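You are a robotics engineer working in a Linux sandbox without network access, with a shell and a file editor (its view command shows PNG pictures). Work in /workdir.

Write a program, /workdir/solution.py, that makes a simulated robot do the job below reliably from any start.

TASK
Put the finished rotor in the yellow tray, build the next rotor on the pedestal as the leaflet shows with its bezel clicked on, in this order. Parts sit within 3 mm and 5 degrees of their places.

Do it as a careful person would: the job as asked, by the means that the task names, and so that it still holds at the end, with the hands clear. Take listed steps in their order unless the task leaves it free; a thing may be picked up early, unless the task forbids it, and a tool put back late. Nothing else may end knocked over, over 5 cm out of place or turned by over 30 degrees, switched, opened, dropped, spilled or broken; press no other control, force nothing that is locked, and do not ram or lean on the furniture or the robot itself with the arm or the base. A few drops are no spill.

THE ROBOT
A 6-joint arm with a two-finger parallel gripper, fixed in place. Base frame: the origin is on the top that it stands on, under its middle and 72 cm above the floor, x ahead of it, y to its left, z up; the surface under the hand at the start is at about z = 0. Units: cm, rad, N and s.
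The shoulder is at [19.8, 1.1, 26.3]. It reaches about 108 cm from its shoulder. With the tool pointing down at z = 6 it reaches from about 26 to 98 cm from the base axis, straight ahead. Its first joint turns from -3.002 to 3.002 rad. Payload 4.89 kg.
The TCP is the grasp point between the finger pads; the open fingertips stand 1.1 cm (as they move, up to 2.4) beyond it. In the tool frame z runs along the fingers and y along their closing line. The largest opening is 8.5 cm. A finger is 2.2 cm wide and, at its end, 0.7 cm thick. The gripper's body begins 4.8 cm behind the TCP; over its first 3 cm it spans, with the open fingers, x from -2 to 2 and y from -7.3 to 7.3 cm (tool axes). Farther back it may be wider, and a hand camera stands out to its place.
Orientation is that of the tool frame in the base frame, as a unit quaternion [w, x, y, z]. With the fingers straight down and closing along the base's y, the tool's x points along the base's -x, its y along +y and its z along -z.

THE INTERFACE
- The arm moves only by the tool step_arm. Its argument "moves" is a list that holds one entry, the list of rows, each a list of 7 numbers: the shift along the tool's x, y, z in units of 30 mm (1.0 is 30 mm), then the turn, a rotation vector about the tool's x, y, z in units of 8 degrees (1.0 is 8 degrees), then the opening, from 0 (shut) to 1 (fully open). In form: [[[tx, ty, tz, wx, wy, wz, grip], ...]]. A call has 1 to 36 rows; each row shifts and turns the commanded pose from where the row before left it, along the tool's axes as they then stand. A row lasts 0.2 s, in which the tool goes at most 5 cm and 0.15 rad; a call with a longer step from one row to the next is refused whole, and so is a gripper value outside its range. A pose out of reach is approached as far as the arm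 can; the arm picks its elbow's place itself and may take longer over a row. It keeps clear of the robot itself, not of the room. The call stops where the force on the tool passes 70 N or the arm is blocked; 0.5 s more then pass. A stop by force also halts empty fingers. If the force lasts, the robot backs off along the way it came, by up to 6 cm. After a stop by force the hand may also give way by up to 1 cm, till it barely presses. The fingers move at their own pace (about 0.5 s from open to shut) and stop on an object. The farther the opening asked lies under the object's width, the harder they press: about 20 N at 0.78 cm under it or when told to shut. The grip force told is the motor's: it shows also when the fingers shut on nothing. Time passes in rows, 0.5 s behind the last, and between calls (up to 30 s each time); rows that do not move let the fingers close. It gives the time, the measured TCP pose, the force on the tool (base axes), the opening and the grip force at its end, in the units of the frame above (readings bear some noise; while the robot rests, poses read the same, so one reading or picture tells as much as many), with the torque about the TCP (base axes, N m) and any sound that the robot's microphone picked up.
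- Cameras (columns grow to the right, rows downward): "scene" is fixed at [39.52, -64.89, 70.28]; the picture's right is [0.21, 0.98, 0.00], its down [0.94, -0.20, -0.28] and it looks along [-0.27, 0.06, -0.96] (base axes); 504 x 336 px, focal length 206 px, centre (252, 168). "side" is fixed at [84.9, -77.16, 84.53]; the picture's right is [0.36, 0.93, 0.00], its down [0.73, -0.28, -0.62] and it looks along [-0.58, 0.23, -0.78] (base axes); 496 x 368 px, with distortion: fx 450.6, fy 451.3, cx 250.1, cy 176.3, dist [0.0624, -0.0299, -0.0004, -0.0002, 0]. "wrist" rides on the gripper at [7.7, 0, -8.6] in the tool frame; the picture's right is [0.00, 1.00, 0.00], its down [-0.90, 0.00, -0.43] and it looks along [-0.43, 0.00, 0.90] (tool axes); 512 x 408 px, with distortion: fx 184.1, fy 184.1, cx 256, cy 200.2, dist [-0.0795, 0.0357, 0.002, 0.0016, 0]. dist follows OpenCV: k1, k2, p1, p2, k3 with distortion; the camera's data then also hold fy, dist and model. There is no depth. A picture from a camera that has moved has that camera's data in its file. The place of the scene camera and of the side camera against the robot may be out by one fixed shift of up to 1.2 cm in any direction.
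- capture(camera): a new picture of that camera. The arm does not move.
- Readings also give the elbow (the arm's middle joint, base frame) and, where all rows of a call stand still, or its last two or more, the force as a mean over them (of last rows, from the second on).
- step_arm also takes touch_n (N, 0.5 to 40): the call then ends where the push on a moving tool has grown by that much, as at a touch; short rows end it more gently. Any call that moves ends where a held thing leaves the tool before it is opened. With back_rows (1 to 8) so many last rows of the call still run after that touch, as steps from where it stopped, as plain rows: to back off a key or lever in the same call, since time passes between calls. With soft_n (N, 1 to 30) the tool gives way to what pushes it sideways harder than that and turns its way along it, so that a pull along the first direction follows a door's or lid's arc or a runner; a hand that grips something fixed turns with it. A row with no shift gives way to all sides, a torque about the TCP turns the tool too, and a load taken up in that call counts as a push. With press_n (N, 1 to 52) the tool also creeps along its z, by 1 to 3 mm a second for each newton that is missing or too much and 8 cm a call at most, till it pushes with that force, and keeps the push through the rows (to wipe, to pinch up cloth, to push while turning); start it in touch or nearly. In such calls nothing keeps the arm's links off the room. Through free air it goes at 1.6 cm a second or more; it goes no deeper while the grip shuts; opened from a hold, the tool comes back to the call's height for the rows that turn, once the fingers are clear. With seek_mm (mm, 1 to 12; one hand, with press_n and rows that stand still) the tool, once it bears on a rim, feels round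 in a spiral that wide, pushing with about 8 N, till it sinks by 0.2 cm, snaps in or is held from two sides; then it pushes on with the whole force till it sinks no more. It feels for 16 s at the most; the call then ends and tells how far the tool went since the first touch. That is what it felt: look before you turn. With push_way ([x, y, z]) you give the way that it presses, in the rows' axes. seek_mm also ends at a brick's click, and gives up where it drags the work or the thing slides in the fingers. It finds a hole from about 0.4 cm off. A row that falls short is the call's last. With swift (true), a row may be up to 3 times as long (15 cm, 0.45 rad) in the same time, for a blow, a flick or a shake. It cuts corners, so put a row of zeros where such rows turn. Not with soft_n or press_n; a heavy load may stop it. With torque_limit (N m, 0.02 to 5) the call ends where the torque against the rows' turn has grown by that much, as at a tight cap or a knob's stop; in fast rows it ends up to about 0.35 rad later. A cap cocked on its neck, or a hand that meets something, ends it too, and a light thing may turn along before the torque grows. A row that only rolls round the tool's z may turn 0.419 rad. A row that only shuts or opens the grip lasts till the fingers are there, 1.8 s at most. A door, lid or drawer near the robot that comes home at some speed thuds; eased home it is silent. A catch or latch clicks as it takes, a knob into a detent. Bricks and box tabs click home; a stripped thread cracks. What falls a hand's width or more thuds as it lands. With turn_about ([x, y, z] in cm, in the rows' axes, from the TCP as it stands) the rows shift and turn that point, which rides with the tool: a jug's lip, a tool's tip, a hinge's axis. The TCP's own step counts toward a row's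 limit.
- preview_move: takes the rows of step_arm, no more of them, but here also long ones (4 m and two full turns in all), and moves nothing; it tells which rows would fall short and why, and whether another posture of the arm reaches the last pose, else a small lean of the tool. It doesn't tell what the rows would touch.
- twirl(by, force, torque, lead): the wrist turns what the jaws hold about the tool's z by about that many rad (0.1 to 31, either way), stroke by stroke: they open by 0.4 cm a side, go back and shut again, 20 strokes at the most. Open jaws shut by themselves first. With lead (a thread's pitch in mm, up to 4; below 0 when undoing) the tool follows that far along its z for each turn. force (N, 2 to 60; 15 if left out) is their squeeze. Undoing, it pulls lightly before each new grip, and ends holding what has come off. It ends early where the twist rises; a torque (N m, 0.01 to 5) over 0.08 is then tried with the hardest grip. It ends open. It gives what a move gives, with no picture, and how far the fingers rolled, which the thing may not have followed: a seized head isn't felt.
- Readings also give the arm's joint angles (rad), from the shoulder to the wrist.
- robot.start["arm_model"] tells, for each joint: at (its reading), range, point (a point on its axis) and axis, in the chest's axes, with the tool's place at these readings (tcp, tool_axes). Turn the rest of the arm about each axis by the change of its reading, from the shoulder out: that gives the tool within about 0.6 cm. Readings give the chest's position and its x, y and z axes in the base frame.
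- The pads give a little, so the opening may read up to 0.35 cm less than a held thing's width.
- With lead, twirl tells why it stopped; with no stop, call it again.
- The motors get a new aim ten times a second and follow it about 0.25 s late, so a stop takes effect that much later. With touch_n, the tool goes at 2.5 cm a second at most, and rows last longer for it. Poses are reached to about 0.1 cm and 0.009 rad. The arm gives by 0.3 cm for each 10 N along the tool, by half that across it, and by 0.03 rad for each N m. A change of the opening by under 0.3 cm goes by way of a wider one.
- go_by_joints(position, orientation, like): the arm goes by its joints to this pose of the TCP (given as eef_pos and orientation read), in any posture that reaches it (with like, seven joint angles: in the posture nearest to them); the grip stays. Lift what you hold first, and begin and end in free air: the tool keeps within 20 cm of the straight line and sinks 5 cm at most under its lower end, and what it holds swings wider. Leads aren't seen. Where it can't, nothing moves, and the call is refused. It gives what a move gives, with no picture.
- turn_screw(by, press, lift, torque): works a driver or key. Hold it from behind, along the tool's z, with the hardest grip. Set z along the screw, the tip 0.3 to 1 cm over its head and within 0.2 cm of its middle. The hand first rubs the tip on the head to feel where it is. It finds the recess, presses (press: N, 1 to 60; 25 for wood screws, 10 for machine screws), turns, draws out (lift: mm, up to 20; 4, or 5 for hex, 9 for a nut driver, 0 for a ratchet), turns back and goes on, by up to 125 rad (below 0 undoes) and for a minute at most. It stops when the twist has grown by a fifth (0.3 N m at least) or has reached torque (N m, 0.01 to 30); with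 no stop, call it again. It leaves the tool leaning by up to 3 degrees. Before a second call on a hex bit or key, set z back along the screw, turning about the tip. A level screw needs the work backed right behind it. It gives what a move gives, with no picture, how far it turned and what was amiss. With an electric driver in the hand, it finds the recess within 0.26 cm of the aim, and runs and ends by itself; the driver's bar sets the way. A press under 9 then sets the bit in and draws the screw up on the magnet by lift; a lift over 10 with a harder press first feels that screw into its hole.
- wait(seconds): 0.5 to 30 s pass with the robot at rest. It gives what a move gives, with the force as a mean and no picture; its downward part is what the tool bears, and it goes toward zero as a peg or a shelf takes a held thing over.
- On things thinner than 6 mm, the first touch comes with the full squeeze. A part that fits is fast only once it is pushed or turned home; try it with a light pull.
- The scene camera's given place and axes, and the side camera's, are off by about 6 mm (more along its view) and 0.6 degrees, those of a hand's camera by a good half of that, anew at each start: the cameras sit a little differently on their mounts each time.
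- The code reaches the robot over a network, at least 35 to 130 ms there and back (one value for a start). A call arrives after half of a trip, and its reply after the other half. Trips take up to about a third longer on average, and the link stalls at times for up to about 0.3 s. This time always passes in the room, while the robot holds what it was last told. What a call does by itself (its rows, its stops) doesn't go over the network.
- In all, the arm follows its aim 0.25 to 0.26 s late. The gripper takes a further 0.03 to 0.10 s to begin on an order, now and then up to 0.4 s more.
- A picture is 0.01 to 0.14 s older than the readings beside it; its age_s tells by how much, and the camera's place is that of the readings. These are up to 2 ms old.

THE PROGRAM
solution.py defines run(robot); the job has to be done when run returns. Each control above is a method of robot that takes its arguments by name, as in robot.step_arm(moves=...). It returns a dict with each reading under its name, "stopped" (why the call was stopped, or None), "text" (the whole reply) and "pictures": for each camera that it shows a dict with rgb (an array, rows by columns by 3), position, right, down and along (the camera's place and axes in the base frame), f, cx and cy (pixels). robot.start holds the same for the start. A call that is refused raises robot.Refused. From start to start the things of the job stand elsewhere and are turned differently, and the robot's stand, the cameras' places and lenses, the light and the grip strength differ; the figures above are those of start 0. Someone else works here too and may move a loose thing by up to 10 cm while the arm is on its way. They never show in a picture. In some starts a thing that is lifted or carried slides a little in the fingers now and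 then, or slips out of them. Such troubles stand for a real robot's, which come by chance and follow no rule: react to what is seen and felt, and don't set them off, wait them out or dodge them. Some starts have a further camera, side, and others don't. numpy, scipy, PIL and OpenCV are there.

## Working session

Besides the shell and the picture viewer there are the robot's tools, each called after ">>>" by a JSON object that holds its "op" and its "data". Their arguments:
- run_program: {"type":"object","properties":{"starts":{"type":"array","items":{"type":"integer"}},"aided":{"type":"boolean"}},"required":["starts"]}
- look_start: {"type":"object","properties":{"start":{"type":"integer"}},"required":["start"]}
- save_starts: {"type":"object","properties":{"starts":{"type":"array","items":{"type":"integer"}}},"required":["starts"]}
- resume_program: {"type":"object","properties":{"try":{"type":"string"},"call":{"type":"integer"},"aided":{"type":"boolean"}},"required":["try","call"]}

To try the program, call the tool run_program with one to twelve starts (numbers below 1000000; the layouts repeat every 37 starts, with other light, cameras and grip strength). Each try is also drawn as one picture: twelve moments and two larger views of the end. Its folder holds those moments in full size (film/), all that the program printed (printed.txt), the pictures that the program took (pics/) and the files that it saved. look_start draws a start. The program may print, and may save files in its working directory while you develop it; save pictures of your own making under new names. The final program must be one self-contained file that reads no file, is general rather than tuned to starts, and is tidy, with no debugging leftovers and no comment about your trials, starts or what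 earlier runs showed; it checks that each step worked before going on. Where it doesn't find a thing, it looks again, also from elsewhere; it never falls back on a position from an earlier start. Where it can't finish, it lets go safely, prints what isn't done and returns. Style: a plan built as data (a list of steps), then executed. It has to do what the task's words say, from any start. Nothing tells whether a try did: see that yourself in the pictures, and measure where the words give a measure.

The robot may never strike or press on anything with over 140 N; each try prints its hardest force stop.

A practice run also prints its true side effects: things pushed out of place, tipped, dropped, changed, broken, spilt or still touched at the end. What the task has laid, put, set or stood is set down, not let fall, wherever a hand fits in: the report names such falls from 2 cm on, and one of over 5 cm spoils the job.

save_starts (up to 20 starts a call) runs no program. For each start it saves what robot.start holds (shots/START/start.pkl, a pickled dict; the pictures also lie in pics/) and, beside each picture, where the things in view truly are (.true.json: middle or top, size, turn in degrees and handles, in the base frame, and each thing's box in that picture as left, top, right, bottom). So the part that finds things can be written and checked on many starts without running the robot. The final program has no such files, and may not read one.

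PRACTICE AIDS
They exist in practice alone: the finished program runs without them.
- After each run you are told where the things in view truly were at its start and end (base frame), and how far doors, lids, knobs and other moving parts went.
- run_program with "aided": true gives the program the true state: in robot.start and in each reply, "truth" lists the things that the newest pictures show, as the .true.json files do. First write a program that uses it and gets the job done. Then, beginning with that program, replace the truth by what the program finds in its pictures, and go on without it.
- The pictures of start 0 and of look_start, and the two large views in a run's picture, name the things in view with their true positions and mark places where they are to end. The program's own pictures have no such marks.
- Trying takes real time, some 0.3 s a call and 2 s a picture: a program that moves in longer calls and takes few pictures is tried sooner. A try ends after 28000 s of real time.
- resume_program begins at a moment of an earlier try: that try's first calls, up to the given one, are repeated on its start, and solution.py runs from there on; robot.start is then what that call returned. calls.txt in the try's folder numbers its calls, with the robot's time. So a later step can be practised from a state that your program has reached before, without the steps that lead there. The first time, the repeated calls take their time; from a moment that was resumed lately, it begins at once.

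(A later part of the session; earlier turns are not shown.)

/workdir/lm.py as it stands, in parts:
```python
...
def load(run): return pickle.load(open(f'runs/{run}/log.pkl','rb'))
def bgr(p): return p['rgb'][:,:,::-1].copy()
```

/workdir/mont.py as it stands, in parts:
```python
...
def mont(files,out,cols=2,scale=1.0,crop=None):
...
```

```bash
cd /workdir; cat cal0.py meas.py tri.py tab.py mont.py lm.py; ls runs runs/015_start12 runs/015_start12/pics
```

```text
import numpy as np, cv2
from base import *
from lm import *
from scipy.optimize import least_squares
from scipy.ndimage import map_coordinates
def campose(pic,c):
    R=np.array([pic['right'],pic['down'],pic['along']]).T
    u,_,vt=np.linalg.svd(R); R=u@vt
    return np.array(pic['position'])+R@c[:3], R@rotv(c[3:6])
def proj(pic,c,P):
    p,R=campose(pic,c); X=(np.asarray(P,float)-p)@R
    x=X[...,0]/X[...,2]; y=X[...,1]/X[...,2]; r2=x*x+y*y
    k1,k2,p1,p2,k3=pic['dist']; k=1+k1*r2+k2*r2**2+k3*r2**3
    xd=x*k+2*p1*x*y+p2*(r2+2*x*x); yd=y*k+p1*(r2+2*y*y)+2*p2*x*y
    return np.stack([pic['f']*xd+pic['cx'],pic['fy']*yd+pic['cy']],-1)
def gray(pic): return cv2.cvtColor(pic['rgb'],cv2.COLOR_RGB2GRAY).astype(np.float32)
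def samp(g,uv): return map_coordinates(g,[uv[...,1],uv[...,0]],order=1,mode='nearest')
A=np.linspace(0,2*np.pi,24,endpoint=False)
def circ(c,r,A=A): return np.array(c)+r*np.stack([np.cos(A),np.sin(A),0*A],-1)
def findscrew(pic,c,P,w):
    g=cv2.GaussianBlur(gray(pic),(0,0),0.6)
    ring=proj(pic,c,circ(P,0.38)); out=proj(pic,c,circ(P,0.68)); inn=proj(pic,c,circ(P,0.1)); ctr=proj(pic,c,P)
    best=np.zeros(2)
    for ww,st in ((w,0.5),(0.6,0.05)):
        d=np.stack(np.meshgrid(np.arange(-ww,ww+1e-6,st),np.arange(-ww,ww+1e-6,st)),-1).reshape(-1,1,2)+best
        L=np.log(g+10)
        s=samp(L,ring+d).mean(1)-0.6*samp(L,out+d).mean(1)-0.4*samp(L,inn+d).mean(1)
        best=d[s.argmax(),0]
    return ctr+best,s.max()
def screws(x):
    cx,cy,yaw,a,za,b,zb=x
    S=np.array([[1,1],[1,-1],[-1,-1],[-1,1.]])
    P=np.r_[np.c_[S*a,[za]*4],np.c_[S*b,[zb]*4]]
    return P@Rz(yaw).T+[cx,cy,0]
def calibrate(pics,x0,free=True):
    x=np.r_[np.zeros(6),x0]
    for w in (9,4,2):
        obs=[]
        for pic in pics:
            for k,P in enumerate(screws(x[6:])):
                uv,s=findscrew(pic,x[:6],P,w)
                if s>0.45: obs.append((pic,k,uv))
        def f(x): 
            P=screws(x[6:]); return np.concatenate([proj(p,x[:6],P[k])-uv for p,k,uv in obs])
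        r=least_squares(f,x,loss='cauchy',f_scale=0.3 if w<5 else 1); x=r.x
        print(len(obs),np.round(x,4),np.median(abs(r.fun)),np.sort(abs(r.fun))[-6:].round(2))
    return x
if __name__=='__main__':
    L=load('006_start9'); x=calibrate([L[i] for i in (4,5,7,9,10)],[54,-26.8,0,2.4,6.1,5.2,1.0]); np.save('tmp/c9.npy',x)
    L=load('004_start0'); x=calibrate(L[3:7],[19.2,-50.1,np.pi/4,*x[9:]]); np.save('tmp/c0.npy',x)
from cal0 import *
from scipy.optimize import minimize
np.set_printoptions(suppress=True,linewidth=170)
L12=load('014_start12'); L9=load('006_start9')
def grads(p):
    if 'gx' not in p:
        g=np.log(gray(p)+25); g=cv2.GaussianBlur(g,(0,0),0.5)
        p['gx']=cv2.Scharr(g,-1,1,0)/32; p['gy']=cv2.Scharr(g,-1,0,1)/32
    return p['gx'],p['gy']
def ringscore(p,c,ctr,r,z,A):
    P=circ([*ctr,z],r,A); uv=proj(p,c,P); t=proj(p,c,circ([*ctr,z],r,A+1e-3))-uv; t/=np.linalg.norm(t,axis=-1,keepdims=True)
    gx,gy=grads(p); return np.sqrt(abs(samp(gx,uv)*t[:,1]-samp(gy,uv)*t[:,0])+0.005).mean()
def rzmap(pics,c,ctr,rs,zs):
    A=np.linspace(0,2*np.pi,90,endpoint=False)
    return np.array([[np.mean([ringscore(p,c,ctr,r,z,A) for p in pics]) for r in rs] for z in zs])
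def side(p,c,ctr,rs,zs,k=100):
    # silhouette unwrap
    cp,_=campose(p,c); d=cp[:2]-ctr; D=np.linalg.norm(d); a0=np.arctan2(d[1],d[0])
    r,z=np.meshgrid(np.arange(-rs,rs,1/k),np.arange(zs[1],zs[0],-1/k))
    a=a0+np.sign(r)*np.arccos(np.clip(abs(r)/D,0,1))
    uv=proj(p,c,np.stack([ctr[0]+abs(r)*np.cos(a),ctr[1]+abs(r)*np.sin(a),z],-1)).astype(np.float32)
    im=cv2.remap(bgr(p),uv[...,0],uv[...,1],cv2.INTER_CUBIC); return grid(im,-rs,zs[1],k)
def grid(im,x0,y1,k):
    o=im.copy()
    for x in np.arange(np.ceil(x0),x0+im.shape[1]/k): u=int(round((x-x0)*k)); cv2.line(o,(u,0),(u,9999),(0,255,0),1); cv2.putText(im,f'{x:.0f}',(u+2,12),0,0.45,(0,255,255))
    for y in np.arange(np.floor(y1),y1-im.shape[0]/k,-1): v=int(round((y1-y)*k)); cv2.line(o,(0,v),(9999,v),(0,255,0),1); cv2.putText(im,f'{y:.0f}',(2,v-2),0,0.45,(0,255,255))
    return cv2.addWeighted(im,0.75,o,0.25,0)
def ortho(p,c,ctr,z,s,k=100):
    x,y=np.meshgrid(np.arange(-s,s,1/k),np.arange(s,-s,-1/k))
    uv=proj(p,c,np.stack([ctr[0]+x,ctr[1]+y,0*x+z],-1)).astype(np.float32)
    return grid(cv2.remap(bgr(p),uv[...,0],uv[...,1],cv2.INTER_CUBIC),-s,s,k)
def peaks(M,rs,zs,n=10):
    from scipy.ndimage import maximum_filter
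    I=np.argwhere(M==maximum_filter(M,5)); I=sorted(I,key=lambda i:-M[tuple(i)])[:n]
    return [(round(float(rs[j]),2),round(float(zs[i]),2),round(float(M[i,j]),3)) for i,j in I]
def centre(pics,c,x0,rings):
    A=np.linspace(0,2*np.pi,90,endpoint=False)
    f=lambda x:-sum(ringscore(p,c,x,r,z,A) for p in pics for r,z in rings)
    return minimize(f,x0,method='Nelder-Mead',options=dict(initial_simplex=np.array(x0)+[[0,0],[.04,0],[0,.04]],xatol=.002)).x
from cal0 import *
def start(s):
    st=pickle.load(open(f'shots/{s}/start.pkl','rb'))
    for p in st['pictures'].values(): p.setdefault('dist',np.zeros(5)); p.setdefault('fy',p['f'])
    return st
def ray(pic,uv,c=np.zeros(6)):
    p,R=campose(pic,c); K=np.array([[pic['f'],0,pic['cx']],[0,pic['fy'],pic['cy']],[0,0,1]])
    x=cv2.undistortPoints(np.array([[uv]],float),K,np.array(pic['dist'],float))[0,0]
    d=R@np.r_[x,1]; return p,d/np.linalg.norm(d)
def tri(rs):
    A=sum(np.eye(3)-np.outer(d,d) for p,d in rs); b=sum((np.eye(3)-np.outer(d,d))@p for p,d in rs)
    return np.linalg.solve(A,b)
def onz(r,z): return r[0]+r[1]*(z-r[0][2])/r[1][2]
import json,pickle,glob,numpy as np
def truth(s):
    T=[]
    for f in sorted(glob.glob(f'shots/{s}/pics/*.true.json')):
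        for t in json.load(open(f))['things']:
            if 'centre' not in t: continue
            if not any(u['name']==t['name'] and u['centre']==t['centre'] for u in T): T.append(t)
    return T
if __name__=='__main__':
  for s in range(37):
    st=pickle.load(open(f'shots/{s}/start.pkl','rb'))
    T=truth(s)
    print(s,st['eef_pos'],np.round(st['orientation'],2).tolist(),'j',st['joint angles'][0], st['chest position'][2])
    print('   ',' | '.join(f"{t['name'].split()[-1]} {t['centre'][0]:.0f},{t['centre'][1]:.0f},{t['foot_top_z'][0]}-{t['foot_top_z'][1]} y{t['yaw']:.0f}"+(f" T{t['tilt']}" if t['tilt'] else '') for t in sorted(T,key=lambda t:t['name'])))
import sys,cv2,numpy as np
def mont(files,out,cols=2,scale=1.0,crop=None):
    ims=[cv2.imread(f) if isinstance(f,str) else f for f in files]
    if crop: ims=[i[crop[1]:crop[3],crop[0]:crop[2]] for i in ims]
    ims=[cv2.resize(i,None,fx=scale,fy=scale,interpolation=cv2.INTER_CUBIC) for i in ims]
    h=max(i.shape[0] for i in ims); w=max(i.shape[1] for i in ims)
    rows=(len(ims)+cols-1)//cols
    M=np.zeros((rows*h,cols*w,3),np.uint8)
    for k,i in enumerate(ims):
        M[k//cols*h:k//cols*h+i.shape[0],k%cols*w:k%cols*w+i.shape[1]]=i
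    cv2.imwrite(out,M)
if __name__=='__main__':
    mont(sys.argv[4:],sys.argv[1],int(sys.argv[2]),float(sys.argv[3]))
import pickle,sys,cv2
from mont import mont
def load(run): return pickle.load(open(f'runs/{run}/log.pkl','rb'))
def bgr(p): return p['rgb'][:,:,::-1].copy()
runs:
003_start0
004_start0
005_start0
006_start9
007_start29
008_start29
009_start29
010_start29
011_start29
012_start29
013_start29
014_start12
015_start12

runs/015_start12:
calls.txt
film
film.png
log.pkl
pics
printed.txt
solution.py

runs/015_start12/pics:
077_wrist.json
077_wrist.png
083_wrist.json
083_wrist.png
094_wrist.json
094_wrist.png
098_wrist.json
098_wrist.png
103_wrist.json
103_wrist.png
114_wrist.json
114_wrist.png
120_wrist.json
120_wrist.png
129_wrist.json
129_wrist.png
133_wrist.json
133_wrist.png
139_wrist.json
139_wrist.png
149_wrist.json
149_wrist.png
154_wrist.json
154_wrist.png
162_wrist.json
162_wrist.png
166_wrist.json
166_wrist.png
171_wrist.json
171_wrist.png
182_wrist.json
182_wrist.png
188_wrist.json
188_wrist.png
198_wrist.json
198_wrist.png
202_wrist.json
202_wrist.png
207_wrist.json
207_wrist.png
219_wrist.json
219_wrist.png
225_wrist.json
225_wrist.png
231_wrist.json
231_wrist.png
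235_wrist.json
235_wrist.png
240_wrist.json
240_wrist.png
```

```bash
cd /workdir; cat runs/015_start12/printed.txt; tail -20 runs/015_start12/calls.txt; python -c "
from lm import *
L=load('015_start12'); print([(i,p['name']) for i,p in enumerate(L)])
mont([bgr(L[i]) for i in range(0,12)],'tmp/m.png',4,0.9)
mont([bgr(L[i]) for i in range(12,20)],'tmp/m2.png',4,0.9)
"; python tab.py
```

```text
grip [ 33.54 -37.34   4.62] F [0.23, 0.22, 0.16] T [-0.01, -0.02, 0.01] o 0.4 31.5 []
held [ 33.57 -37.24  21.93] F [0.02, -0.18, -0.91] T [0.05, -0.05, 0.02] o 0.4 31.4 []
goal [ 46.651516   -22.77112227  10.19      ]
stopped stopped in row 9: the force on the tool changed by as much as was asked; the commanded pose now lies on the row's line, as far along as the tool got
touch [ 46.66 -22.78  10.23] F [-0.4, -0.9, 0.2] T [0.02, -0.05, 0.02] o 0.4 31.8 []
press [ 46.66 -22.76  10.23] F [-0.02, -1.54, 8.38] T [-0.03, 0.0, 0.07] o 0.4 31.3 []
ease [ 46.67 -22.77  10.23] F [-1.6, -1.3, 9.3] T [-0.01, 0.04, 0.04] o 0.4 31.6 []
open [ 46.67 -22.78  10.23] F [-0.16, 0.15, -0.05] T [0.02, -0.01, 0.03] o 1.66 0.0 []
[('aluminium sleeve', [44.0, -26.7, 7.7], 91.0, 0, [5.6, 9.8])]
grip [ 17.01 -45.6    5.81] F [0.21, -0.22, 0.4] T [-0.01, -0.02, -0.01] o 3.02 35.2 []
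held [ 17.19 -45.63  22.19] F [-0.01, 0.13, -1.33] T [0.0, 0.04, 0.03] o 3.02 34.4 []
goal [ 43.913      -26.774       12.02764706]
stopped stopped in row 28: the force on the tool changed by as much as was asked; the commanded pose now lies on the row's line, as far along as the tool got
touch [ 43.96 -26.71  12.11] F [-0.2, 0.4, 0.1] T [-0.03, -0.04, 0.03] o 3.02 34.6 []
press [ 43.98 -26.73  12.1 ] F [0.06, 0.92, 8.15] T [0.25, -0.08, -0.08] o 3.02 35.1 []
ease [ 43.96 -26.72  12.1 ] F [0.4, -2.1, 7.1] T [-0.08, -0.07, -0.13] o 3.02 34.4 []
open [ 43.96 -26.71  12.1 ] F [-0.05, -0.13, 0.26] T [-0.02, 0.03, 0.0] o 3.84 0.1 []
[('aluminium sleeve', [44.0, -26.8, 7.7], 91.0, 0, [5.6, 9.8]), ('moulded carrier', [44.0, -26.7, 8.7], 60.0, 0, [6.3, 11.1])]
grip [ 71.84 -36.35   4.52] F [0.18, 0.14, 0.12] T [-0.02, -0.01, 0.01] o 1.36 34.8 []
held [ 71.65 -36.27  22.09] F [0.16, -0.06, -0.39] T [-0.01, -0.04, 0.02] o 1.36 35.1 []
goal [ 43.913 -29.474  12.16 ]
stopped stopped in row 15: the force on the tool changed by as much as was asked; the commanded pose now lies on the row's line, as far along as the tool got
touch [ 44.02 -29.44  12.15] F [-0.7, 0.5, -0.1] T [-0.03, 0.02, 0.04] o 1.36 35.2 []
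press [ 44.05 -29.5   12.13] F [-0.07, 2.12, 9.92] T [0.03, 0.06, -0.01] o 1.36 34.3 []
ease [ 44.07 -29.51  12.12] F [-0.3, 0.8, 7.5] T [-0.03, -0.01, 0.0] o 1.36 35.0 []
open [ 44.07 -29.51  12.11] F [0.0, 0.04, 0.16] T [0.02, 0.03, -0.01] o 1.76 0.1 []
[('aluminium sleeve', [44.0, -26.8, 7.7], 91.0, 0, [5.6, 9.8]), ('moulded carrier', [44.1, -26.9, 8.7], 62.0, 0, [6.3, 11.1]), ('drive stud', [44.2, -29.8, 9.1], -150.0, 0, [7.6, 10.6])]
grip [ 65.19 -38.07   5.04] F [-4.31, 1.06, 15.04] T [-0.13, 0.09, -0.03] o 1.41 34.9 []
held [ 65.03 -37.96  22.14] F [0.05, 0.16, -0.15] T [-0.02, 0.0, 0.0] o 1.41 34.7 []
goal [ 46.25126859 -25.424       12.16      ]
stopped stopped in row 3: the force on the tool changed by as much as was asked; the commanded pose now lies on the row's line, as far along as the tool got
touch [ 46.35 -25.45  14.18] F [-0.7, 0.1, 1.0] T [-0.01, -0.01, -0.01] o 1.41 34.9 []
press [ 46.4  -25.53  14.17] F [-0.28, 1.27, 9.19] T [0.07, 0.0, -0.01] o 1.34 35.2 []
ease [ 46.35 -25.46  13.76] F [0.3, 0.7, -0.1] T [0.0, -0.05, 0.0] o 1.34 35.0 []
open [ 46.35 -25.48  13.79] F [0.2, -0.13, 0.15] T [0.01, 0.02, -0.02] o 1.76 0.1 []
[('aluminium sleeve', [43.9, -26.8, 7.7], 92.0, 0, [5.6, 9.8]), ('moulded carrier', [43.9, -26.8, 8.7], 63.0, 0, [6.3, 11.1]), ('drive stud', [44.1, -29.7, 9.1], -148.0, 0, [7.6, 10.6]), ('drive stud', [46.3, -25.2, 9.1], 143.0, 0, [7.6, 10.6])]
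grip [ 43.12 -42.14   4.65] F [-0.22, 0.15, 0.38] T [-0.02, -0.01, -0.01] o 3.34 34.5 []
held [ 43.04 -42.26  22.12] F [0.05, 0.16, -1.89] T [0.03, 0.03, 0.03] o 3.34 34.8 []
goal [ 43.913      -26.774       13.85294118]
stopped stopped in row 18: the force on the tool changed by as much as was asked; the commanded pose now lies on the row's line, as far along as the tool got
touch [ 43.93 -26.87  13.79] F [-1.0, -0.1, -2.3] T [0.03, -0.01, -0.01] o 3.34 34.7 []
press [ 43.93 -26.88  13.77] F [-2.41, 2.11, 7.98] T [0.02, -0.08, 0.01] o 3.34 34.8 []
ease [ 43.93 -26.89  13.77] F [-2.1, 1.7, 8.8] T [-0.05, -0.04, 0.02] o 3.34 34.5 []
open [ 43.93 -26.89  13.76] F [0.03, -0.07, 0.09] T [0.04, 0.0, 0.02] o 4.29 0.1 []
[('aluminium sleeve', [43.9, -26.8, 7.7], 92.0, 0, [5.6, 9.8]), ('moulded carrier', [43.9, -26.9, 8.7], 63.0, 0, [6.3, 11.1]), ('drive stud', [44.1, -29.8, 9.1], -148.0, 0, [7.6, 10.6]), ('drive stud', [46.4, -25.2, 9.1], 143.0, 0, [7.6, 10.6]), ('steel hub', [44.0, -26.9, 11.3], -95.0, 0, [9.1, 13.4])]
189 213.7 s capture
190 215.2 s step_arm
191 216.6 s step_arm
192 218.0 s step_arm
193 219.6 s wait
194 219.7 s capture
195 222.7 s step_arm
196 223.8 s step_arm
197 224.6 s step_arm
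198 225.4 s step_arm
199 226.2 s step_arm
200 226.3 s capture
201 230.7 s step_arm
202 233.2 s step_arm
203 233.3 s capture
204 234.2 s step_arm
205 236.4 s step_arm
206 237.6 s step_arm
207 238.6 s step_arm
208 238.7 s capture
[(0, 'pre'), (1, 'held'), (2, 'over'), (3, 'in'), (4, 'pre'), (5, 'held'), (6, 'over'), (7, 'in'), (8, 'pre'), (9, 'held'), (10, 'over'), (11, 'in'), (12, 'pre'), (13, 'held'), (14, 'over'), (15, 'in'), (16, 'pre'), (17, 'held'), (18, 'over'), (19, 'in')]
0 [22.8, -42.92, 32.5] [0.0, 0.0, 1.0, 0.0] j -1.492 26.28
    sleeve 24,-28,0.0-4.2 y30 | stud 54,-71,0.0-3.0 y-165 | stud 28,-43,0.0-3.0 y-168 | stud 17,-72,0.0-3.0 y94 | rotor 19,-50,5.6-13.4 y135 | carrier -6,-39,0.0-4.8 y-13 | hub 9,-58,0.0-4.3 y95 | bezel 37,-88,0.0-2.7 y-56 | tray 35,-57,0.0-2.0 y82
1 [54.96, -19.9, 27.8] [0.0, 0.0, 1.0, 0.0] j -0.642 26.31
    sleeve 36,-7,0.0-4.2 y-112 | stud 63,-38,0.0-3.0 y-120 | stud 61,-42,0.0-3.0 y136 | stud 58,-14,0.0-3.0 y19 | rotor 59,-27,5.6-13.4 y-180 | leaflet 63,-59,0.0-26.5 y180 | carrier 43,-32,0.0-4.8 y128 | hub 66,-15,0.0-4.3 y20 | bezel 99,-26,0.0-2.7 y-52 | tray 78,-26,0.0-2.0 y180
2 [42.37, -35.29, 33.61] [0.0, 0.0, 1.0, 0.0] j -1.038 26.28
    sleeve 37,-19,0.0-4.2 y-78 | stud 45,-37,0.0-3.0 y-64 | stud 89,-22,0.0-3.0 y-48 | stud 56,-33,0.0-3.0 y100 | bowl 12,-38,0.0-9.3 y180 | rotor 54,-27,5.6-13.4 y-180 | leaflet 57,-58,0.0-26.5 y-180 | carrier 30,-36,0.0-4.8 y-143 | hub 65,-44,0.0-4.3 y-74 | bezel 91,-46,0.0-2.7 y19
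3 [49.48, 12.27, 36.69] [0.0, 0.0, 1.0, 0.0] j -0.026 26.3
    sleeve 40,-16,0.0-4.2 y-142 | stud 60,-39,0.0-3.0 y-159 | stud 69,-12,0.0-3.0 y98 | stud 75,-35,0.0-3.0 y80 | rotor 64,-27,5.6-13.4 y-180 | carrier 41,-38,0.0-4.8 y-8 | hub 96,-40,0.0-4.3 y-147 | bezel 97,-16,0.0-2.7 y-5
4 [21.08, -48.35, 30.31] [0.0, 0.0, 1.0, 0.0] j -1.536 26.31
    sleeve 48,-10,0.0-4.2 y139 | nut 12,-25,0.0-1.6 y180 | stud 50,-41,0.0-3.0 y8 | stud 93,-17,0.0-3.0 y118 | stud 83,-24,0.0-3.0 y41 | bowl 12,-38,0.0-9.3 y180 | rotor 54,-27,5.6-13.4 y180 | leaflet -5,-58,0.0-26.5 y180 | leaflet 58,-57,0.0-26.5 y176 | carrier 38,-29,0.0-4.8 y-130 | hub 85,-50,0.0-4.3 y-15 | bezel 87,-37,0.0-2.7 y-97
5 [25.05, -59.3, 29.64] [0.0, 0.0, 1.0, 0.0] j -1.477 26.3
    sleeve 52,-6,0.0-4.2 y-4 | stud 63,-33,0.0-3.0 y-69 | stud 53,-14,0.0-3.0 y-132 | stud 44,-43,0.0-3.0 y-109 | bowl 12,-38,0.0-9.3 y180 | rotor 54,-27,5.6-13.4 y-180 | leaflet 50,-58,0.0-26.5 y178 | leaflet -5,-58,0.0-26.5 y180 | carrier 35,-36,0.0-4.8 y163 | hub 58,-35,0.0-4.3 y-33 | bezel 94,-33,0.0-2.7 y-176
6 [44.24, 11.86, 37.03] [0.0, 0.0, 1.0, 0.0] j -0.04 26.31
    sleeve 55,-7,0.0-4.2 y-93 | stud 62,-17,0.0-3.0 y-36 | stud 55,-40,0.0-3.0 y55 | stud 83,-42,0.0-3.0 y-58 | rotor 54,-27,5.6-13.4 y-180 | carrier 41,-35,0.0-4.8 y-76 | hub 26,-32,0.0-4.3 y-124 | bezel 93,-29,0.0-2.7 y109
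7 [59.15, 3.7, 30.62] [0.0, 0.0, 1.0, 0.0] j -0.185 26.31
    sleeve 40,28,0.0-4.2 y73 | nut 30,2,0.0-1.6 y-135 | stud 77,36,0.0-3.0 y-49 | stud 54,39,0.0-3.0 y-13 | stud 62,38,-0.3-2.7 y-26 T116 | bowl 39,-8,0.0-9.3 y-135 | rotor 61,30,5.6-13.4 y-135 | leaflet 79,7,0.0-26.5 y-139 | carrier 59,15,0.0-4.8 y85 | hub 82,43,0.0-4.3 y77 | bezel 89,57,0.0-2.7 y-93
8 [20.67, -38.33, 26.67] [0.0, 0.0, 1.0, 0.0] j -1.538 26.3
    sleeve 46,-15,0.0-4.2 y6 | nut 22,-25,0.0-1.6 y180 | element -9,-39,0.0-4.0 y180 | stud 92,-49,0.0-3.0 y-168 | stud 60,-39,0.0-3.0 y-110 | stud 66,-13,0.0-3.0 y32 | element -5,-23,0.0-4.0 y180 | bowl 22,-38,0.0-9.3 y180 | rotor 64,-27,5.6-13.4 y180 | leaflet 5,-58,0.0-26.5 y180 | carrier 50,-41,0.0-4.8 y-55 | hub 81,-36,-1.1-4.2 y-58 T69 | bezel 106,-28,0.0-2.7 y117
9 [49.99, -15.19, 30.87] [0.0, 0.0, 1.0, 0.0] j -0.625 26.3
    sleeve 44,-6,0.0-4.2 y-139 | stud 88,-47,0.0-3.0 y126 | stud 83,-34,0.0-3.0 y29 | stud 47,-35,0.0-3.0 y124 | rotor 54,-27,5.6-13.4 y-180 | carrier 35,-36,0.0-4.8 y33 | hub 85,-25,0.0-4.3 y166 | bezel 97,-31,0.0-2.7 y-101 | tray 68,-25,0.0-2.0 y94
10 [48.96, -14.95, 29.73] [0.0, 0.0, 1.0, 0.0] j -0.634 26.29
    sleeve 39,23,0.0-4.2 y-16 | nut 30,2,0.0-1.6 y-135 | element 18,-30,0.0-4.0 y-135 | stud 78,56,0.0-3.0 y-154 | stud 82,61,0.0-3.0 y124 | stud 71,27,0.0-3.0 y-27 | bowl 39,-8,0.0-9.3 y-135 | rotor 61,30,5.6-13.4 y-135 | leaflet 41,-34,0.0-26.5 y-135 | carrier 54,14,0.0-4.8 y20 | hub 64,37,0.0-4.3 y-141 | bezel 97,44,0.0-2.7 y141
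11 [47.78, 33.82, 34.21] [0.0, -0.0, 1.0, 0.0] j 0.428 26.31
    sleeve 6,40,0.0-4.2 y-149 | stud 19,99,0.0-3.0 y45 | stud 16,48,-0.3-3.2 y-45 T31 | stud 27,31,0.0-3.0 y82 | bowl 33,12,0.0-9.3 y-90 | rotor 22,54,5.6-13.4 y-90 | leaflet 53,54,0.0-26.5 y-93 | carrier 33,48,0.0-4.8 y-85 | hub 3,63,0.0-4.3 y177 | bezel 32,97,0.0-2.7 y21
12 [57.27, -1.87, 28.26] [0.0, 0.0, 1.0, 0.0] j -0.3 26.3
    sleeve 31,-41,0.0-4.2 y91 | stud 72,-36,0.0-3.0 y-89 | stud 65,-38,0.0-3.0 y77 | stud 73,-46,0.0-3.0 y-25 | rotor 44,-27,5.6-13.4 y-180 | carrier 17,-46,0.0-4.8 y44 | hub 43,-42,0.0-4.3 y175 | bezel 83,-28,0.0-2.7 y-156 | tray 62,-21,0.0-2.0 y54
13 [60.01, 5.27, 36.19] [0.0, 0.0, 1.0, 0.0] j -0.152 26.3
    sleeve 56,-41,0.0-4.2 y-103 | stud 87,-26,0.0-3.0 y147 | stud 88,-39,0.0-3.0 y-123 | stud 75,-46,0.0-3.0 y-86 | rotor 59,-27,5.6-13.4 y-180 | carrier 36,-32,0.0-4.8 y-94 | hub 40,-19,0.0-4.3 y10 | bezel 100,-26,0.0-2.7 y-148
14 [27.16, -45.6, 34.77] [0.0, 0.0, 1.0, 0.0] j -1.407 26.3
    sleeve 29,-36,0.0-4.2 y174 | stud 36,-79,0.0-3.0 y159 | stud 28,-89,0.0-3.0 y-61 | stud 13,-56,0.0-3.0 y-22 | rotor 23,-54,5.6-13.4 y135 | carrier 1,-52,0.0-4.8 y125 | hub 16,-66,0.0-4.3 y-165 | bezel 46,-88,0.0-2.7 y-14 | tray 40,-62,0.0-2.0 y111
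15 [18.59, -48.92, 35.76] [0.0, 0.0, 1.0, 0.0] j -1.588 26.3
    sleeve 26,-36,0.0-4.2 y156 | stud 55,-65,0.0-3.0 y88 | stud 28,-60,0.0-3.0 y-142 | stud 40,-54,0.0-3.0 y99 | rotor 23,-54,5.6-13.4 y135 | leaflet 7,-76,0.0-26.5 y133 | carrier 1,-44,0.0-4.8 y-136 | hub 34,-44,0.0-4.3 y139 | bezel 36,-93,0.0-2.7 y113 | tray 37,-66,0.0-2.0 y135
16 [32.47, -30.18, 27.41] [0.0, 0.0, 1.0, 0.0] j -1.19 26.31
    sleeve 52,-15,0.0-4.2 y-162 | nut 17,-25,0.0-1.6 y180 | stud 85,-10,0.0-3.0 y52 | stud 64,-20,0.0-3.0 y-173 | stud 65,-36,0.0-3.0 y69 | bowl 17,-38,0.0-9.3 y180 | rotor 59,-27,5.6-13.4 y-180 | carrier 34,-39,0.0-4.8 y-35 | hub 65,-14,0.0-4.3 y73 | bezel 103,-28,0.0-2.7 y37
17 [46.15, -21.01, 36.6] [0.0, 0.0, 1.0, -0.0] j -0.782 26.29
    sleeve 46,-15,0.0-4.2 y-160 | nut 22,-25,0.0-1.6 y180 | stud 82,-38,0.0-3.0 y-49 | stud 73,-35,0.0-3.0 y142 | stud 55,-41,0.0-3.0 y33 | bowl 22,-38,0.0-9.3 y180 | rotor 64,-27,5.6-13.4 y-180 | carrier 47,-37,0.0-4.8 y98 | hub 87,-35,0.0-4.3 y79 | bezel 106,-22,0.0-2.7 y144
18 [43.96, -16.08, 36.78] [0.0, -0.0, 1.0, 0.0] j -0.731 26.3
    sleeve 28,-36,0.0-4.2 y146 | stud 20,-86,0.0-3.0 y144 | stud 30,-85,-0.1-1.5 y42 T90 | stud 36,-93,0.0-3.0 y-175 | rotor 19,-50,5.6-13.4 y135 | carrier 10,-56,0.0-4.8 y-159 | hub 4,-46,0.0-4.3 y-1 | bezel 43,-76,0.0-2.7 y121
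19 [47.91, 9.3, 29.52] [0.0, 0.0, 1.0, 0.0] j -0.099 26.31
    sleeve 31,-13,0.0-4.2 y-3 | stud 80,-45,0.0-3.0 y-141 | stud 100,-23,0.0-3.0 y20 | stud 48,-21,0.0-3.0 y87 | rotor 59,-27,5.6-13.4 y-180 | carrier 51,-39,0.0-4.8 y51 | hub 67,-45,0.0-4.3 y81 | bezel 100,-41,0.0-2.7 y-142
20 [7.27, -58.98, 31.64] [0.0, 0.0, 1.0, 0.0] j -1.778 26.3
    sleeve 28,-39,0.0-4.2 y36 | stud 24,-90,0.0-3.0 y68 | stud 22,-70,0.0-3.0 y-137 | stud 9,-65,0.0-3.0 y-67 | bowl -18,-35,0.0-9.3 y135 | rotor 19,-57,5.6-13.4 y135 | leaflet -6,-76,0.0-26.5 y133 | carrier -4,-40,0.0-4.8 y71 | hub 5,-57,0.0-4.3 y-95 | bezel 42,-87,0.0-2.7 y89 | tray 37,-67,0.0-2.0 y-135
21 [38.53, -22.98, 31.86] [0.0, 0.0, 1.0, 0.0] j -0.958 26.3
    sleeve 38,-5,0.0-4.2 y73 | nut 17,-25,0.0-1.6 y180 | stud 61,-41,0.0-3.0 y68 | stud 91,-21,0.0-3.0 y-19 | stud 59,-45,0.0-3.0 y-78 | bowl 17,-38,0.0-9.3 y180 | rotor 59,-27,5.6-13.4 y-180 | carrier 42,-34,0.0-4.8 y-142 | hub 60,-14,0.0-4.3 y88 | bezel 101,-34,0.0-2.7 y-21
22 [56.62, -22.37, 33.43] [0.0, 0.0, 1.0, 0.0] j -0.66 26.29
    sleeve 46,-40,0.0-4.2 y17 | stud 57,-45,0.0-3.0 y26 | stud 87,-22,0.0-3.0 y159 | stud 56,-37,0.0-3.0 y45 | rotor 54,-27,5.6-13.4 y-180 | leaflet 59,-58,0.0-26.5 y179 | carrier 28,-33,0.0-4.8 y76 | hub 81,-32,0.0-4.3 y-159 | bezel 91,-40,0.0-2.7 y80 | tray 70,-20,0.0-2.0 y-91
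23 [13.4, -46.8, 29.82] [0.0, 0.0, 1.0, 0.0] j -1.702 26.31
    sleeve 28,-26,0.0-4.2 y-77 | stud 16,-83,0.0-3.0 y-16 | stud 15,-59,0.0-3.0 y-10 | stud 23,-77,0.0-3.0 y3 | bowl -18,-28,0.0-9.3 y135 | rotor 19,-50,5.6-13.4 y135 | leaflet -4,-67,0.0-26.5 y131 | carrier -0,-38,0.0-4.8 y-68 | hub 51,-61,0.0-4.3 y-44 | bezel 49,-74,0.0-2.7 y53 | tray 33,-60,0.0-2.0 y-139
24 [52.45, -1.98, 28.94] [0.0, 0.0, 1.0, 0.0] j -0.335 26.28
    sleeve 60,-18,0.0-4.2 y-153 | nut 32,-25,0.0-1.6 y180 | stud 73,-42,0.0-3.0 y151 | stud 63,-38,0.0-3.0 y12 | stud 58,-32,0.0-3.0 y150 | rotor 74,-27,5.6-13.4 y-180 | carrier 50,-40,0.0-4.8 y-81 | hub 73,-20,0.0-4.3 y-178 | bezel 108,-20,0.0-2.7 y-58
25 [24.26, -38.88, 32.31] [0.0, 0.0, 1.0, 0.0] j -1.449 26.31
    sleeve 34,-20,0.0-4.2 y25 | nut 22,-25,0.0-1.6 y180 | stud 69,-36,0.0-3.0 y162 | stud 74,-32,0.0-3.0 y-176 | stud 88,-47,0.0-3.0 y88 | bowl 22,-38,0.0-9.3 y180 | rotor 64,-27,5.6-13.4 y180 | leaflet 5,-58,0.0-26.5 y180 | carrier 52,-34,0.0-4.8 y53 | hub 63,-20,0.0-4.3 y77 | bezel 98,-37,0.0-2.7 y-122
26 [39.53, -36.95, 31.41] [0.0, -0.0, 1.0, 0.0] j -1.107 26.29
    sleeve 34,-42,0.0-4.2 y125 | stud 32,-78,0.0-3.0 y166 | stud 31,-72,0.0-3.0 y175 | stud 26,-61,0.0-3.0 y29 | rotor 23,-54,5.6-13.4 y135 | carrier 12,-59,0.0-4.8 y3 | hub 27,-86,-0.7-4.1 y143 T90 | bezel 51,-81,0.0-2.7 y-76 | tray 40,-64,0.0-2.0 y-134
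27 [58.94, -5.38, 29.11] [0.0, 0.0, 1.0, 0.0] j -0.356 26.3
    sleeve 38,-14,0.0-4.2 y-171 | stud 84,-43,0.0-3.0 y74 | stud 53,-44,0.0-3.0 y64 | stud 37,-40,0.0-3.0 y161 | rotor 54,-27,5.6-13.4 y-180 | carrier 45,-40,0.0-4.8 y89 | hub 87,-24,0.0-4.3 y119 | bezel 97,-40,0.0-2.7 y63 | tray 69,-27,0.0-2.0 y10
28 [59.67, 15.77, 32.21] [0.0, 0.0, 1.0, 0.0] j 0.044 26.29
    sleeve 47,-17,0.0-4.2 y-69 | stud 56,-36,0.0-3.0 y-155 | stud 71,-18,0.0-3.0 y92 | stud 101,-38,0.0-3.0 y-74 | rotor 64,-27,5.6-13.4 y-180 | carrier 37,-32,0.0-4.8 y22 | hub 63,-37,0.0-4.3 y-119 | bezel 101,-27,0.0-2.7 y105
29 [-8.07, -37.96, 37.09] [0.0, 0.0, 1.0, 0.0] j 1.553 26.31
    sleeve 37,-35,0.0-4.2 y-11 | nut -9,-19,0.0-1.6 y135 | stud 34,-75,0.0-3.0 y-169 | stud 5,-59,0.0-3.0 y22 | stud 6,-55,0.0-3.0 y-2 | bowl -18,-28,0.0-9.3 y135 | rotor 19,-50,5.6-13.4 y135 | carrier -5,-41,0.0-4.8 y-13 | bezel 48,-80,0.0-2.7 y128
30 [48.82, -31.66, 27.21] [0.0, 0.0, 1.0, 0.0] j -0.892 26.3
    sleeve 36,-20,0.0-4.2 y-94 | stud 64,-34,0.0-3.0 y8 | stud 81,-44,0.0-3.0 y-75 | stud 56,-42,0.0-3.0 y55 | bowl 12,-38,0.0-9.3 y180 | rotor 54,-27,5.6-13.4 y-180 | leaflet 51,-58,0.0-26.5 y-179 | carrier 37,-37,0.0-4.8 y-5 | hub 47,-40,0.0-4.3 y-77 | bezel 93,-39,0.0-2.7 y-37 | tray 73,-22,0.0-2.0 y-80
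31 [55.39, 30.09, 28.27] [0.0, 0.0, 1.0, 0.0] j 0.314 26.31
    sleeve 7,35,0.0-4.2 y84 | stud 34,95,0.0-3.0 y-140 | stud 28,57,0.0-3.0 y-100 | stud 41,81,0.0-3.0 y71 | bowl 33,7,0.0-9.3 y-90 | rotor 22,49,5.6-13.4 y-90 | leaflet 53,53,0.0-26.5 y-90 | leaflet 53,-10,0.0-26.5 y-90 | carrier 25,29,0.0-4.8 y169 | hub 30,82,0.0-4.3 y-56 | bezel 16,90,0.0-2.7 y148
32 [29.85, -54.88, 35.93] [0.0, 0.0, 1.0, 0.0] j -1.386 26.3
    sleeve 36,-17,0.0-4.2 y89 | stud 100,-11,0.0-3.0 y8 | stud 62,-14,0.0-3.0 y-45 | stud 63,-41,0.0-3.0 y-126 | bowl 22,-38,0.0-9.3 y180 | rotor 64,-27,5.6-13.4 y-180 | leaflet 5,-58,0.0-26.5 y180 | carrier 37,-37,0.0-4.8 y108 | hub 65,-19,0.0-4.3 y166 | bezel 102,-38,0.0-2.7 y63
33 [2.29, 54.3, 34.97] [0.0, 0.0, 1.0, 0.0] j 1.391 26.29
    sleeve 23,23,0.0-4.2 y11 | stud 21,81,0.0-3.0 y-37 | stud 33,63,0.0-3.0 y149 | stud 12,54,0.0-3.0 y-129 | rotor 22,49,5.6-13.4 y-90 | carrier 35,40,0.0-4.8 y-15 | hub 8,69,0.0-4.3 y-46 | bezel 34,87,0.0-2.7 y53 | tray 21,68,0.0-2.0 y-90
34 [19.19, -47.42, 27.55] [0.0, 0.0, 1.0, 0.0] j -1.576 26.32
    sleeve 38,-38,0.0-4.2 y-30 | nut 17,-25,0.0-1.6 y180 | element -14,-39,0.0-4.0 y180 | stud 92,-51,0.0-3.0 y74 | stud 58,-17,0.0-3.0 y-122 | stud 82,-38,0.0-3.0 y110 | bowl 17,-38,0.0-9.3 y180 | rotor 59,-27,5.6-13.4 y180 | leaflet 0,-58,0.0-26.5 y180 | carrier 55,-38,0.0-4.8 y-106 | hub 76,-36,-1.0-4.3 y-115 T68 | bezel 98,-21,0.0-2.7 y70
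35 [30.76, -38.98, 27.6] [0.0, 0.0, 1.0, 0.0] j -1.3 26.3
    sleeve 10,-46,0.0-4.2 y66 | stud 23,-81,0.0-3.0 y73 | stud 34,-42,0.0-3.0 y-48 | stud 33,-49,0.0-3.0 y10 | rotor 23,-54,5.6-13.4 y135 | carrier 18,-29,0.0-4.8 y88 | hub 31,-82,0.0-4.3 y74 | bezel 45,-83,0.0-2.7 y-114 | tray 42,-62,0.0-2.0 y142
36 [33.3, -42.66, 29.56] [0.0, 0.0, 1.0, 0.0] j -1.269 26.3
    sleeve 26,-29,0.0-4.2 y-101 | nut 12,-25,0.0-1.6 y180 | stud 52,-39,0.0-3.0 y74 | stud 54,-43,0.0-3.0 y94 | stud 66,-34,0.0-3.0 y145 | bowl 12,-38,0.0-9.3 y180 | rotor 54,-27,5.6-13.4 y-180 | leaflet 56,-57,0.0-26.5 y179 | carrier 42,-31,0.0-4.8 y-16 | hub 33,-42,0.0-4.3 y-161 | bezel 96,-37,0.0-2.7 y175
```

View /workdir/tmp/m.png

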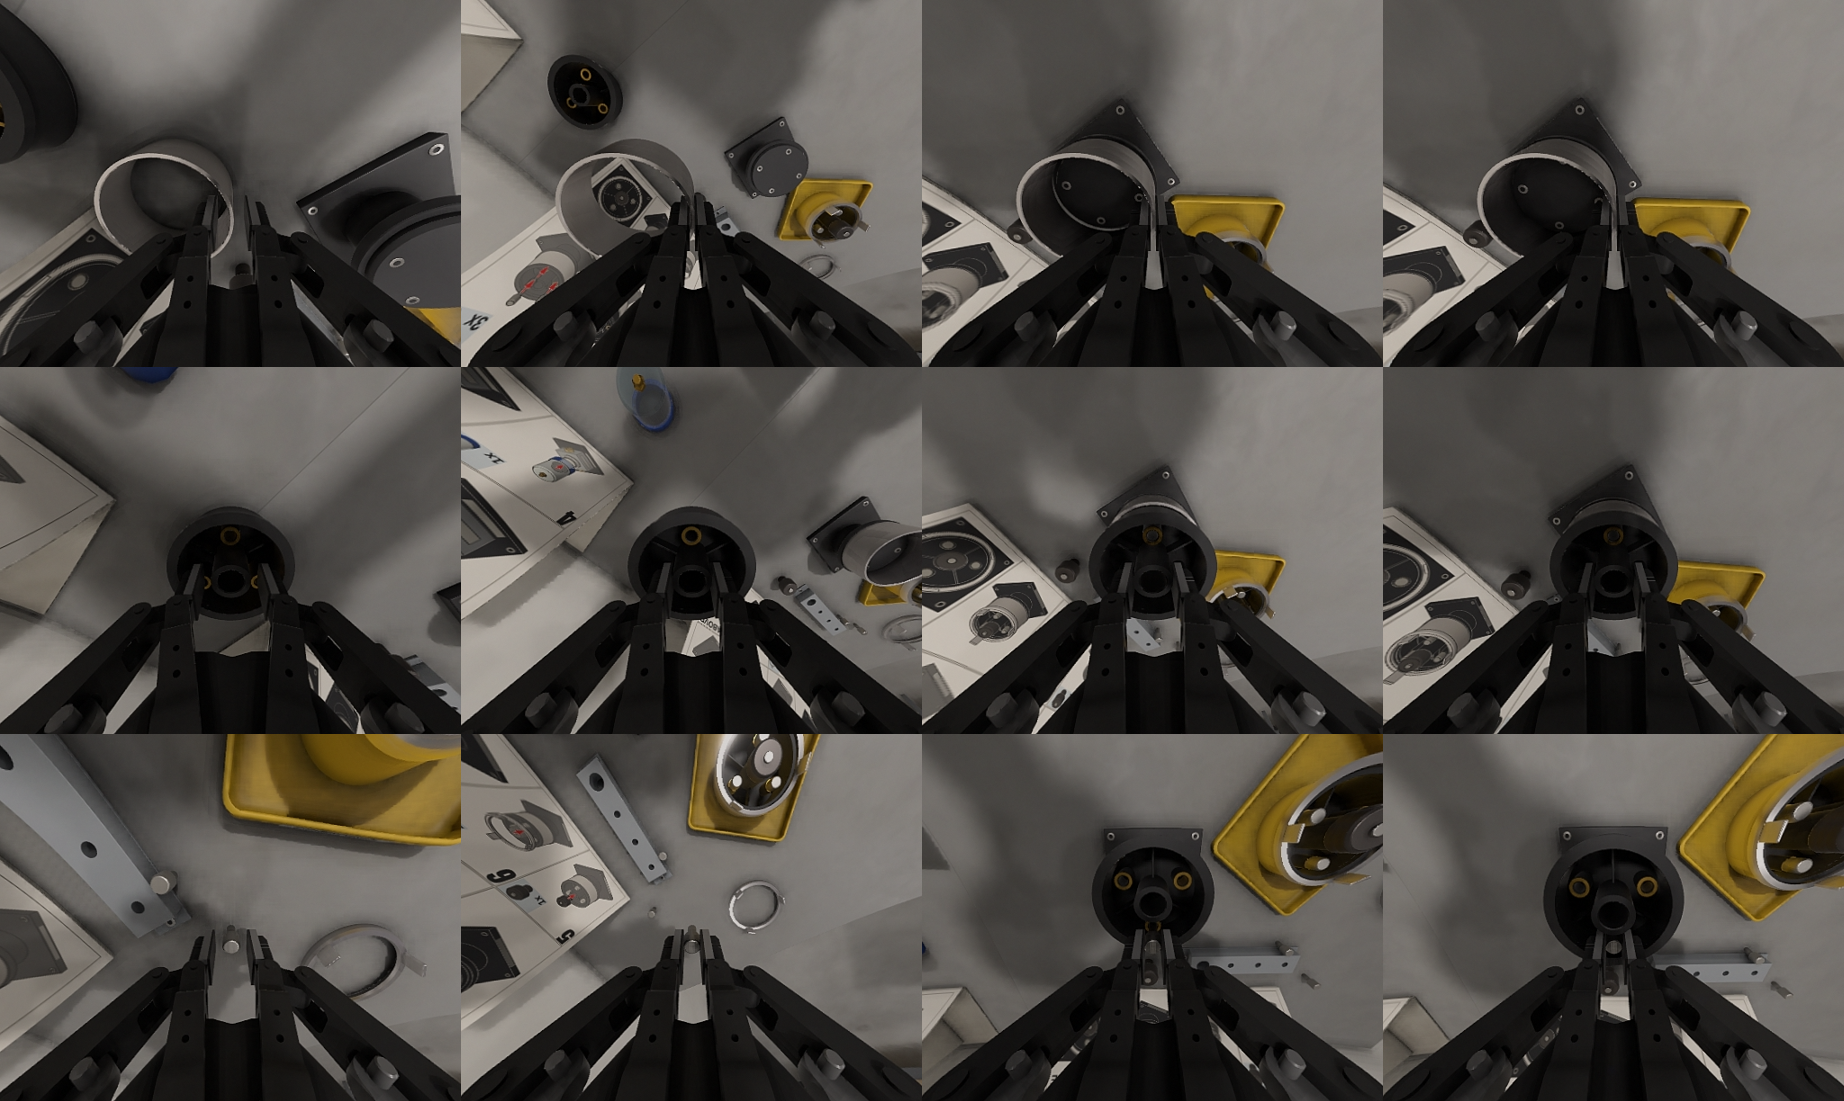

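View /workdir/tmp/m2.png

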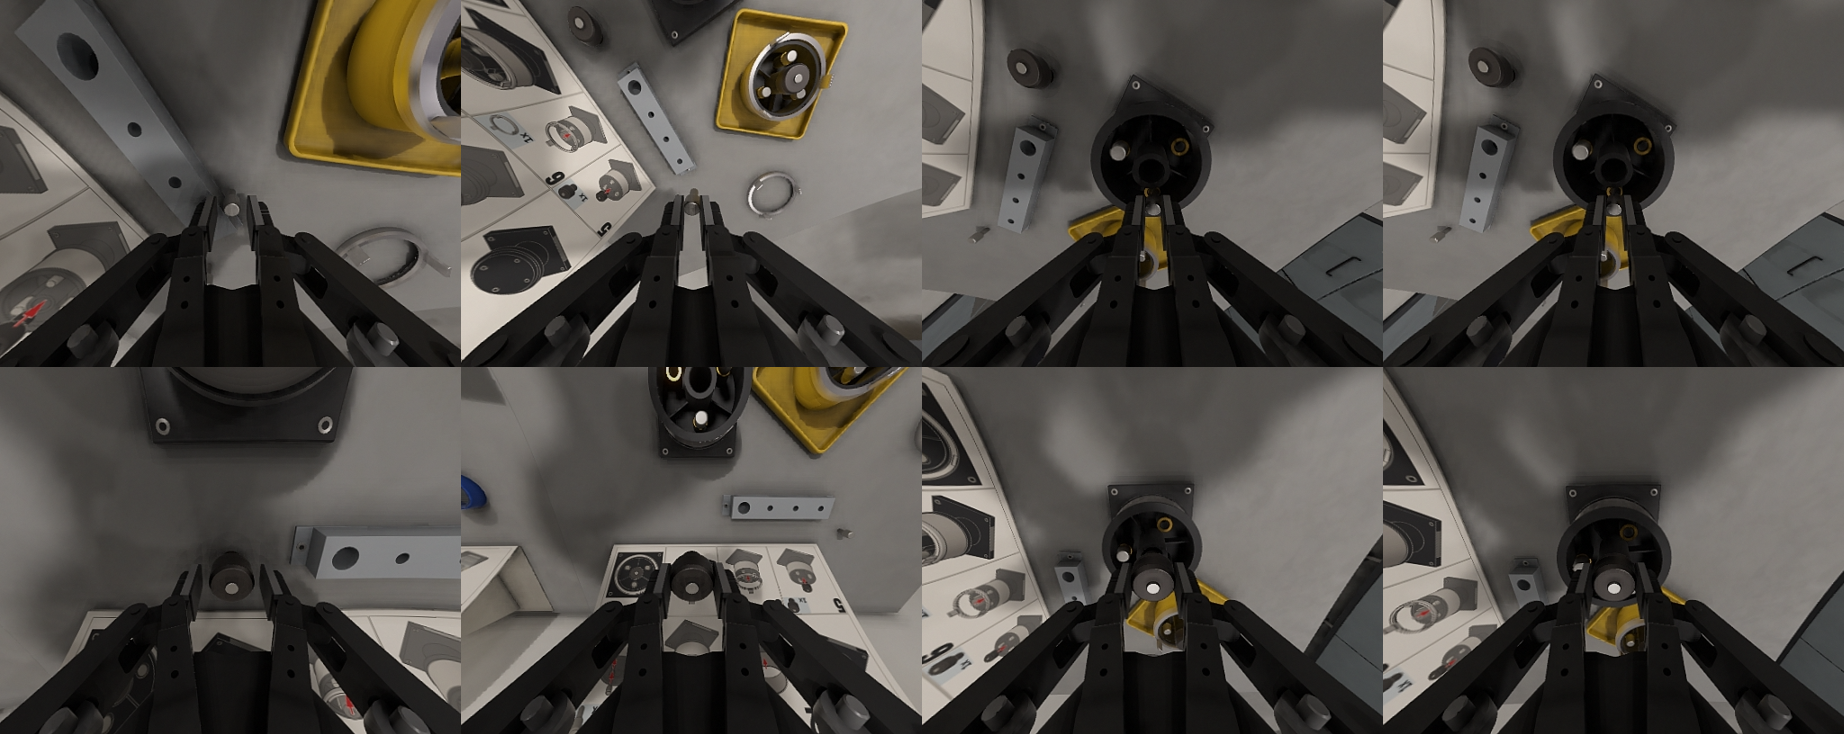

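```bash
cd /workdir; python -c "
from lm import *
for r in ('004_start0','006_start9','014_start12'):
    L=load(r); print([(i,p['name']) for i,p in enumerate(L)])
L=load('006_start9')
ims=[bgr(p) for p in L if 'leaf' in p['name']]
mont(ims[:4],'tmp/m.png',2,1.8)
L=load('014_start12')
mont([bgr(L[i]) for i in (0,1,2,3,18,19,20)],'tmp/m2.png',4,1.6,crop=(110,50,400,330))
"; cat runs/015_start12/calls.txt | wc -l; ls runs/015_start12/pics | tail -1; tail -5 runs/015_start12/calls.txt
```

```text
[(0, 'rotor side'), (1, 'held rotor'), (2, 'held rotor'), (3, 'ped'), (4, 'ped'), (5, 'ped'), (6, 'ped'), (7, 'hub'), (8, 'carrier'), (9, 'carrier'), (10, 'carrier'), (11, 'leaf'), (12, 'leaf')]
[(0, 'rotor'), (1, 'rotor'), (2, 'rotor'), (3, 'rotor'), (4, 'ped'), (5, 'ped'), (6, 'ped'), (7, 'ped'), (8, 'ped'), (9, 'ped'), (10, 'ped'), (11, 'carrier'), (12, 'carrier'), (13, 'carrier'), (14, 'carrier'), (15, 'sleeve'), (16, 'sleeve'), (17, 'hub'), (18, 'hub'), (19, 'bezel'), (20, 'bezel'), (21, 'bezel'), (22, 'rack'), (23, 'leaf'), (24, 'leaf')]
[(0, 'rotor'), (1, 'rotor'), (2, 'rotor'), (3, 'rotor'), (4, 'ped'), (5, 'ped'), (6, 'ped'), (7, 'ped'), (8, 'ped'), (9, 'ped'), (10, 'ped'), (11, 'ped'), (12, 'ped'), (13, 'sleeve'), (14, 'sleeve'), (15, 'sleeve'), (16, 'hub'), (17, 'hub'), (18, 'bezel'), (19, 'bezel'), (20, 'bezel'), (21, 'rack'), (22, 'rack'), (23, 'stud'), (24, 'fingers'), (25, 'fingers'), (26, 'fingers')]
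208
240_wrist.png
204 234.2 s step_arm
205 236.4 s step_arm
206 237.6 s step_arm
207 238.6 s step_arm
208 238.7 s capture
```

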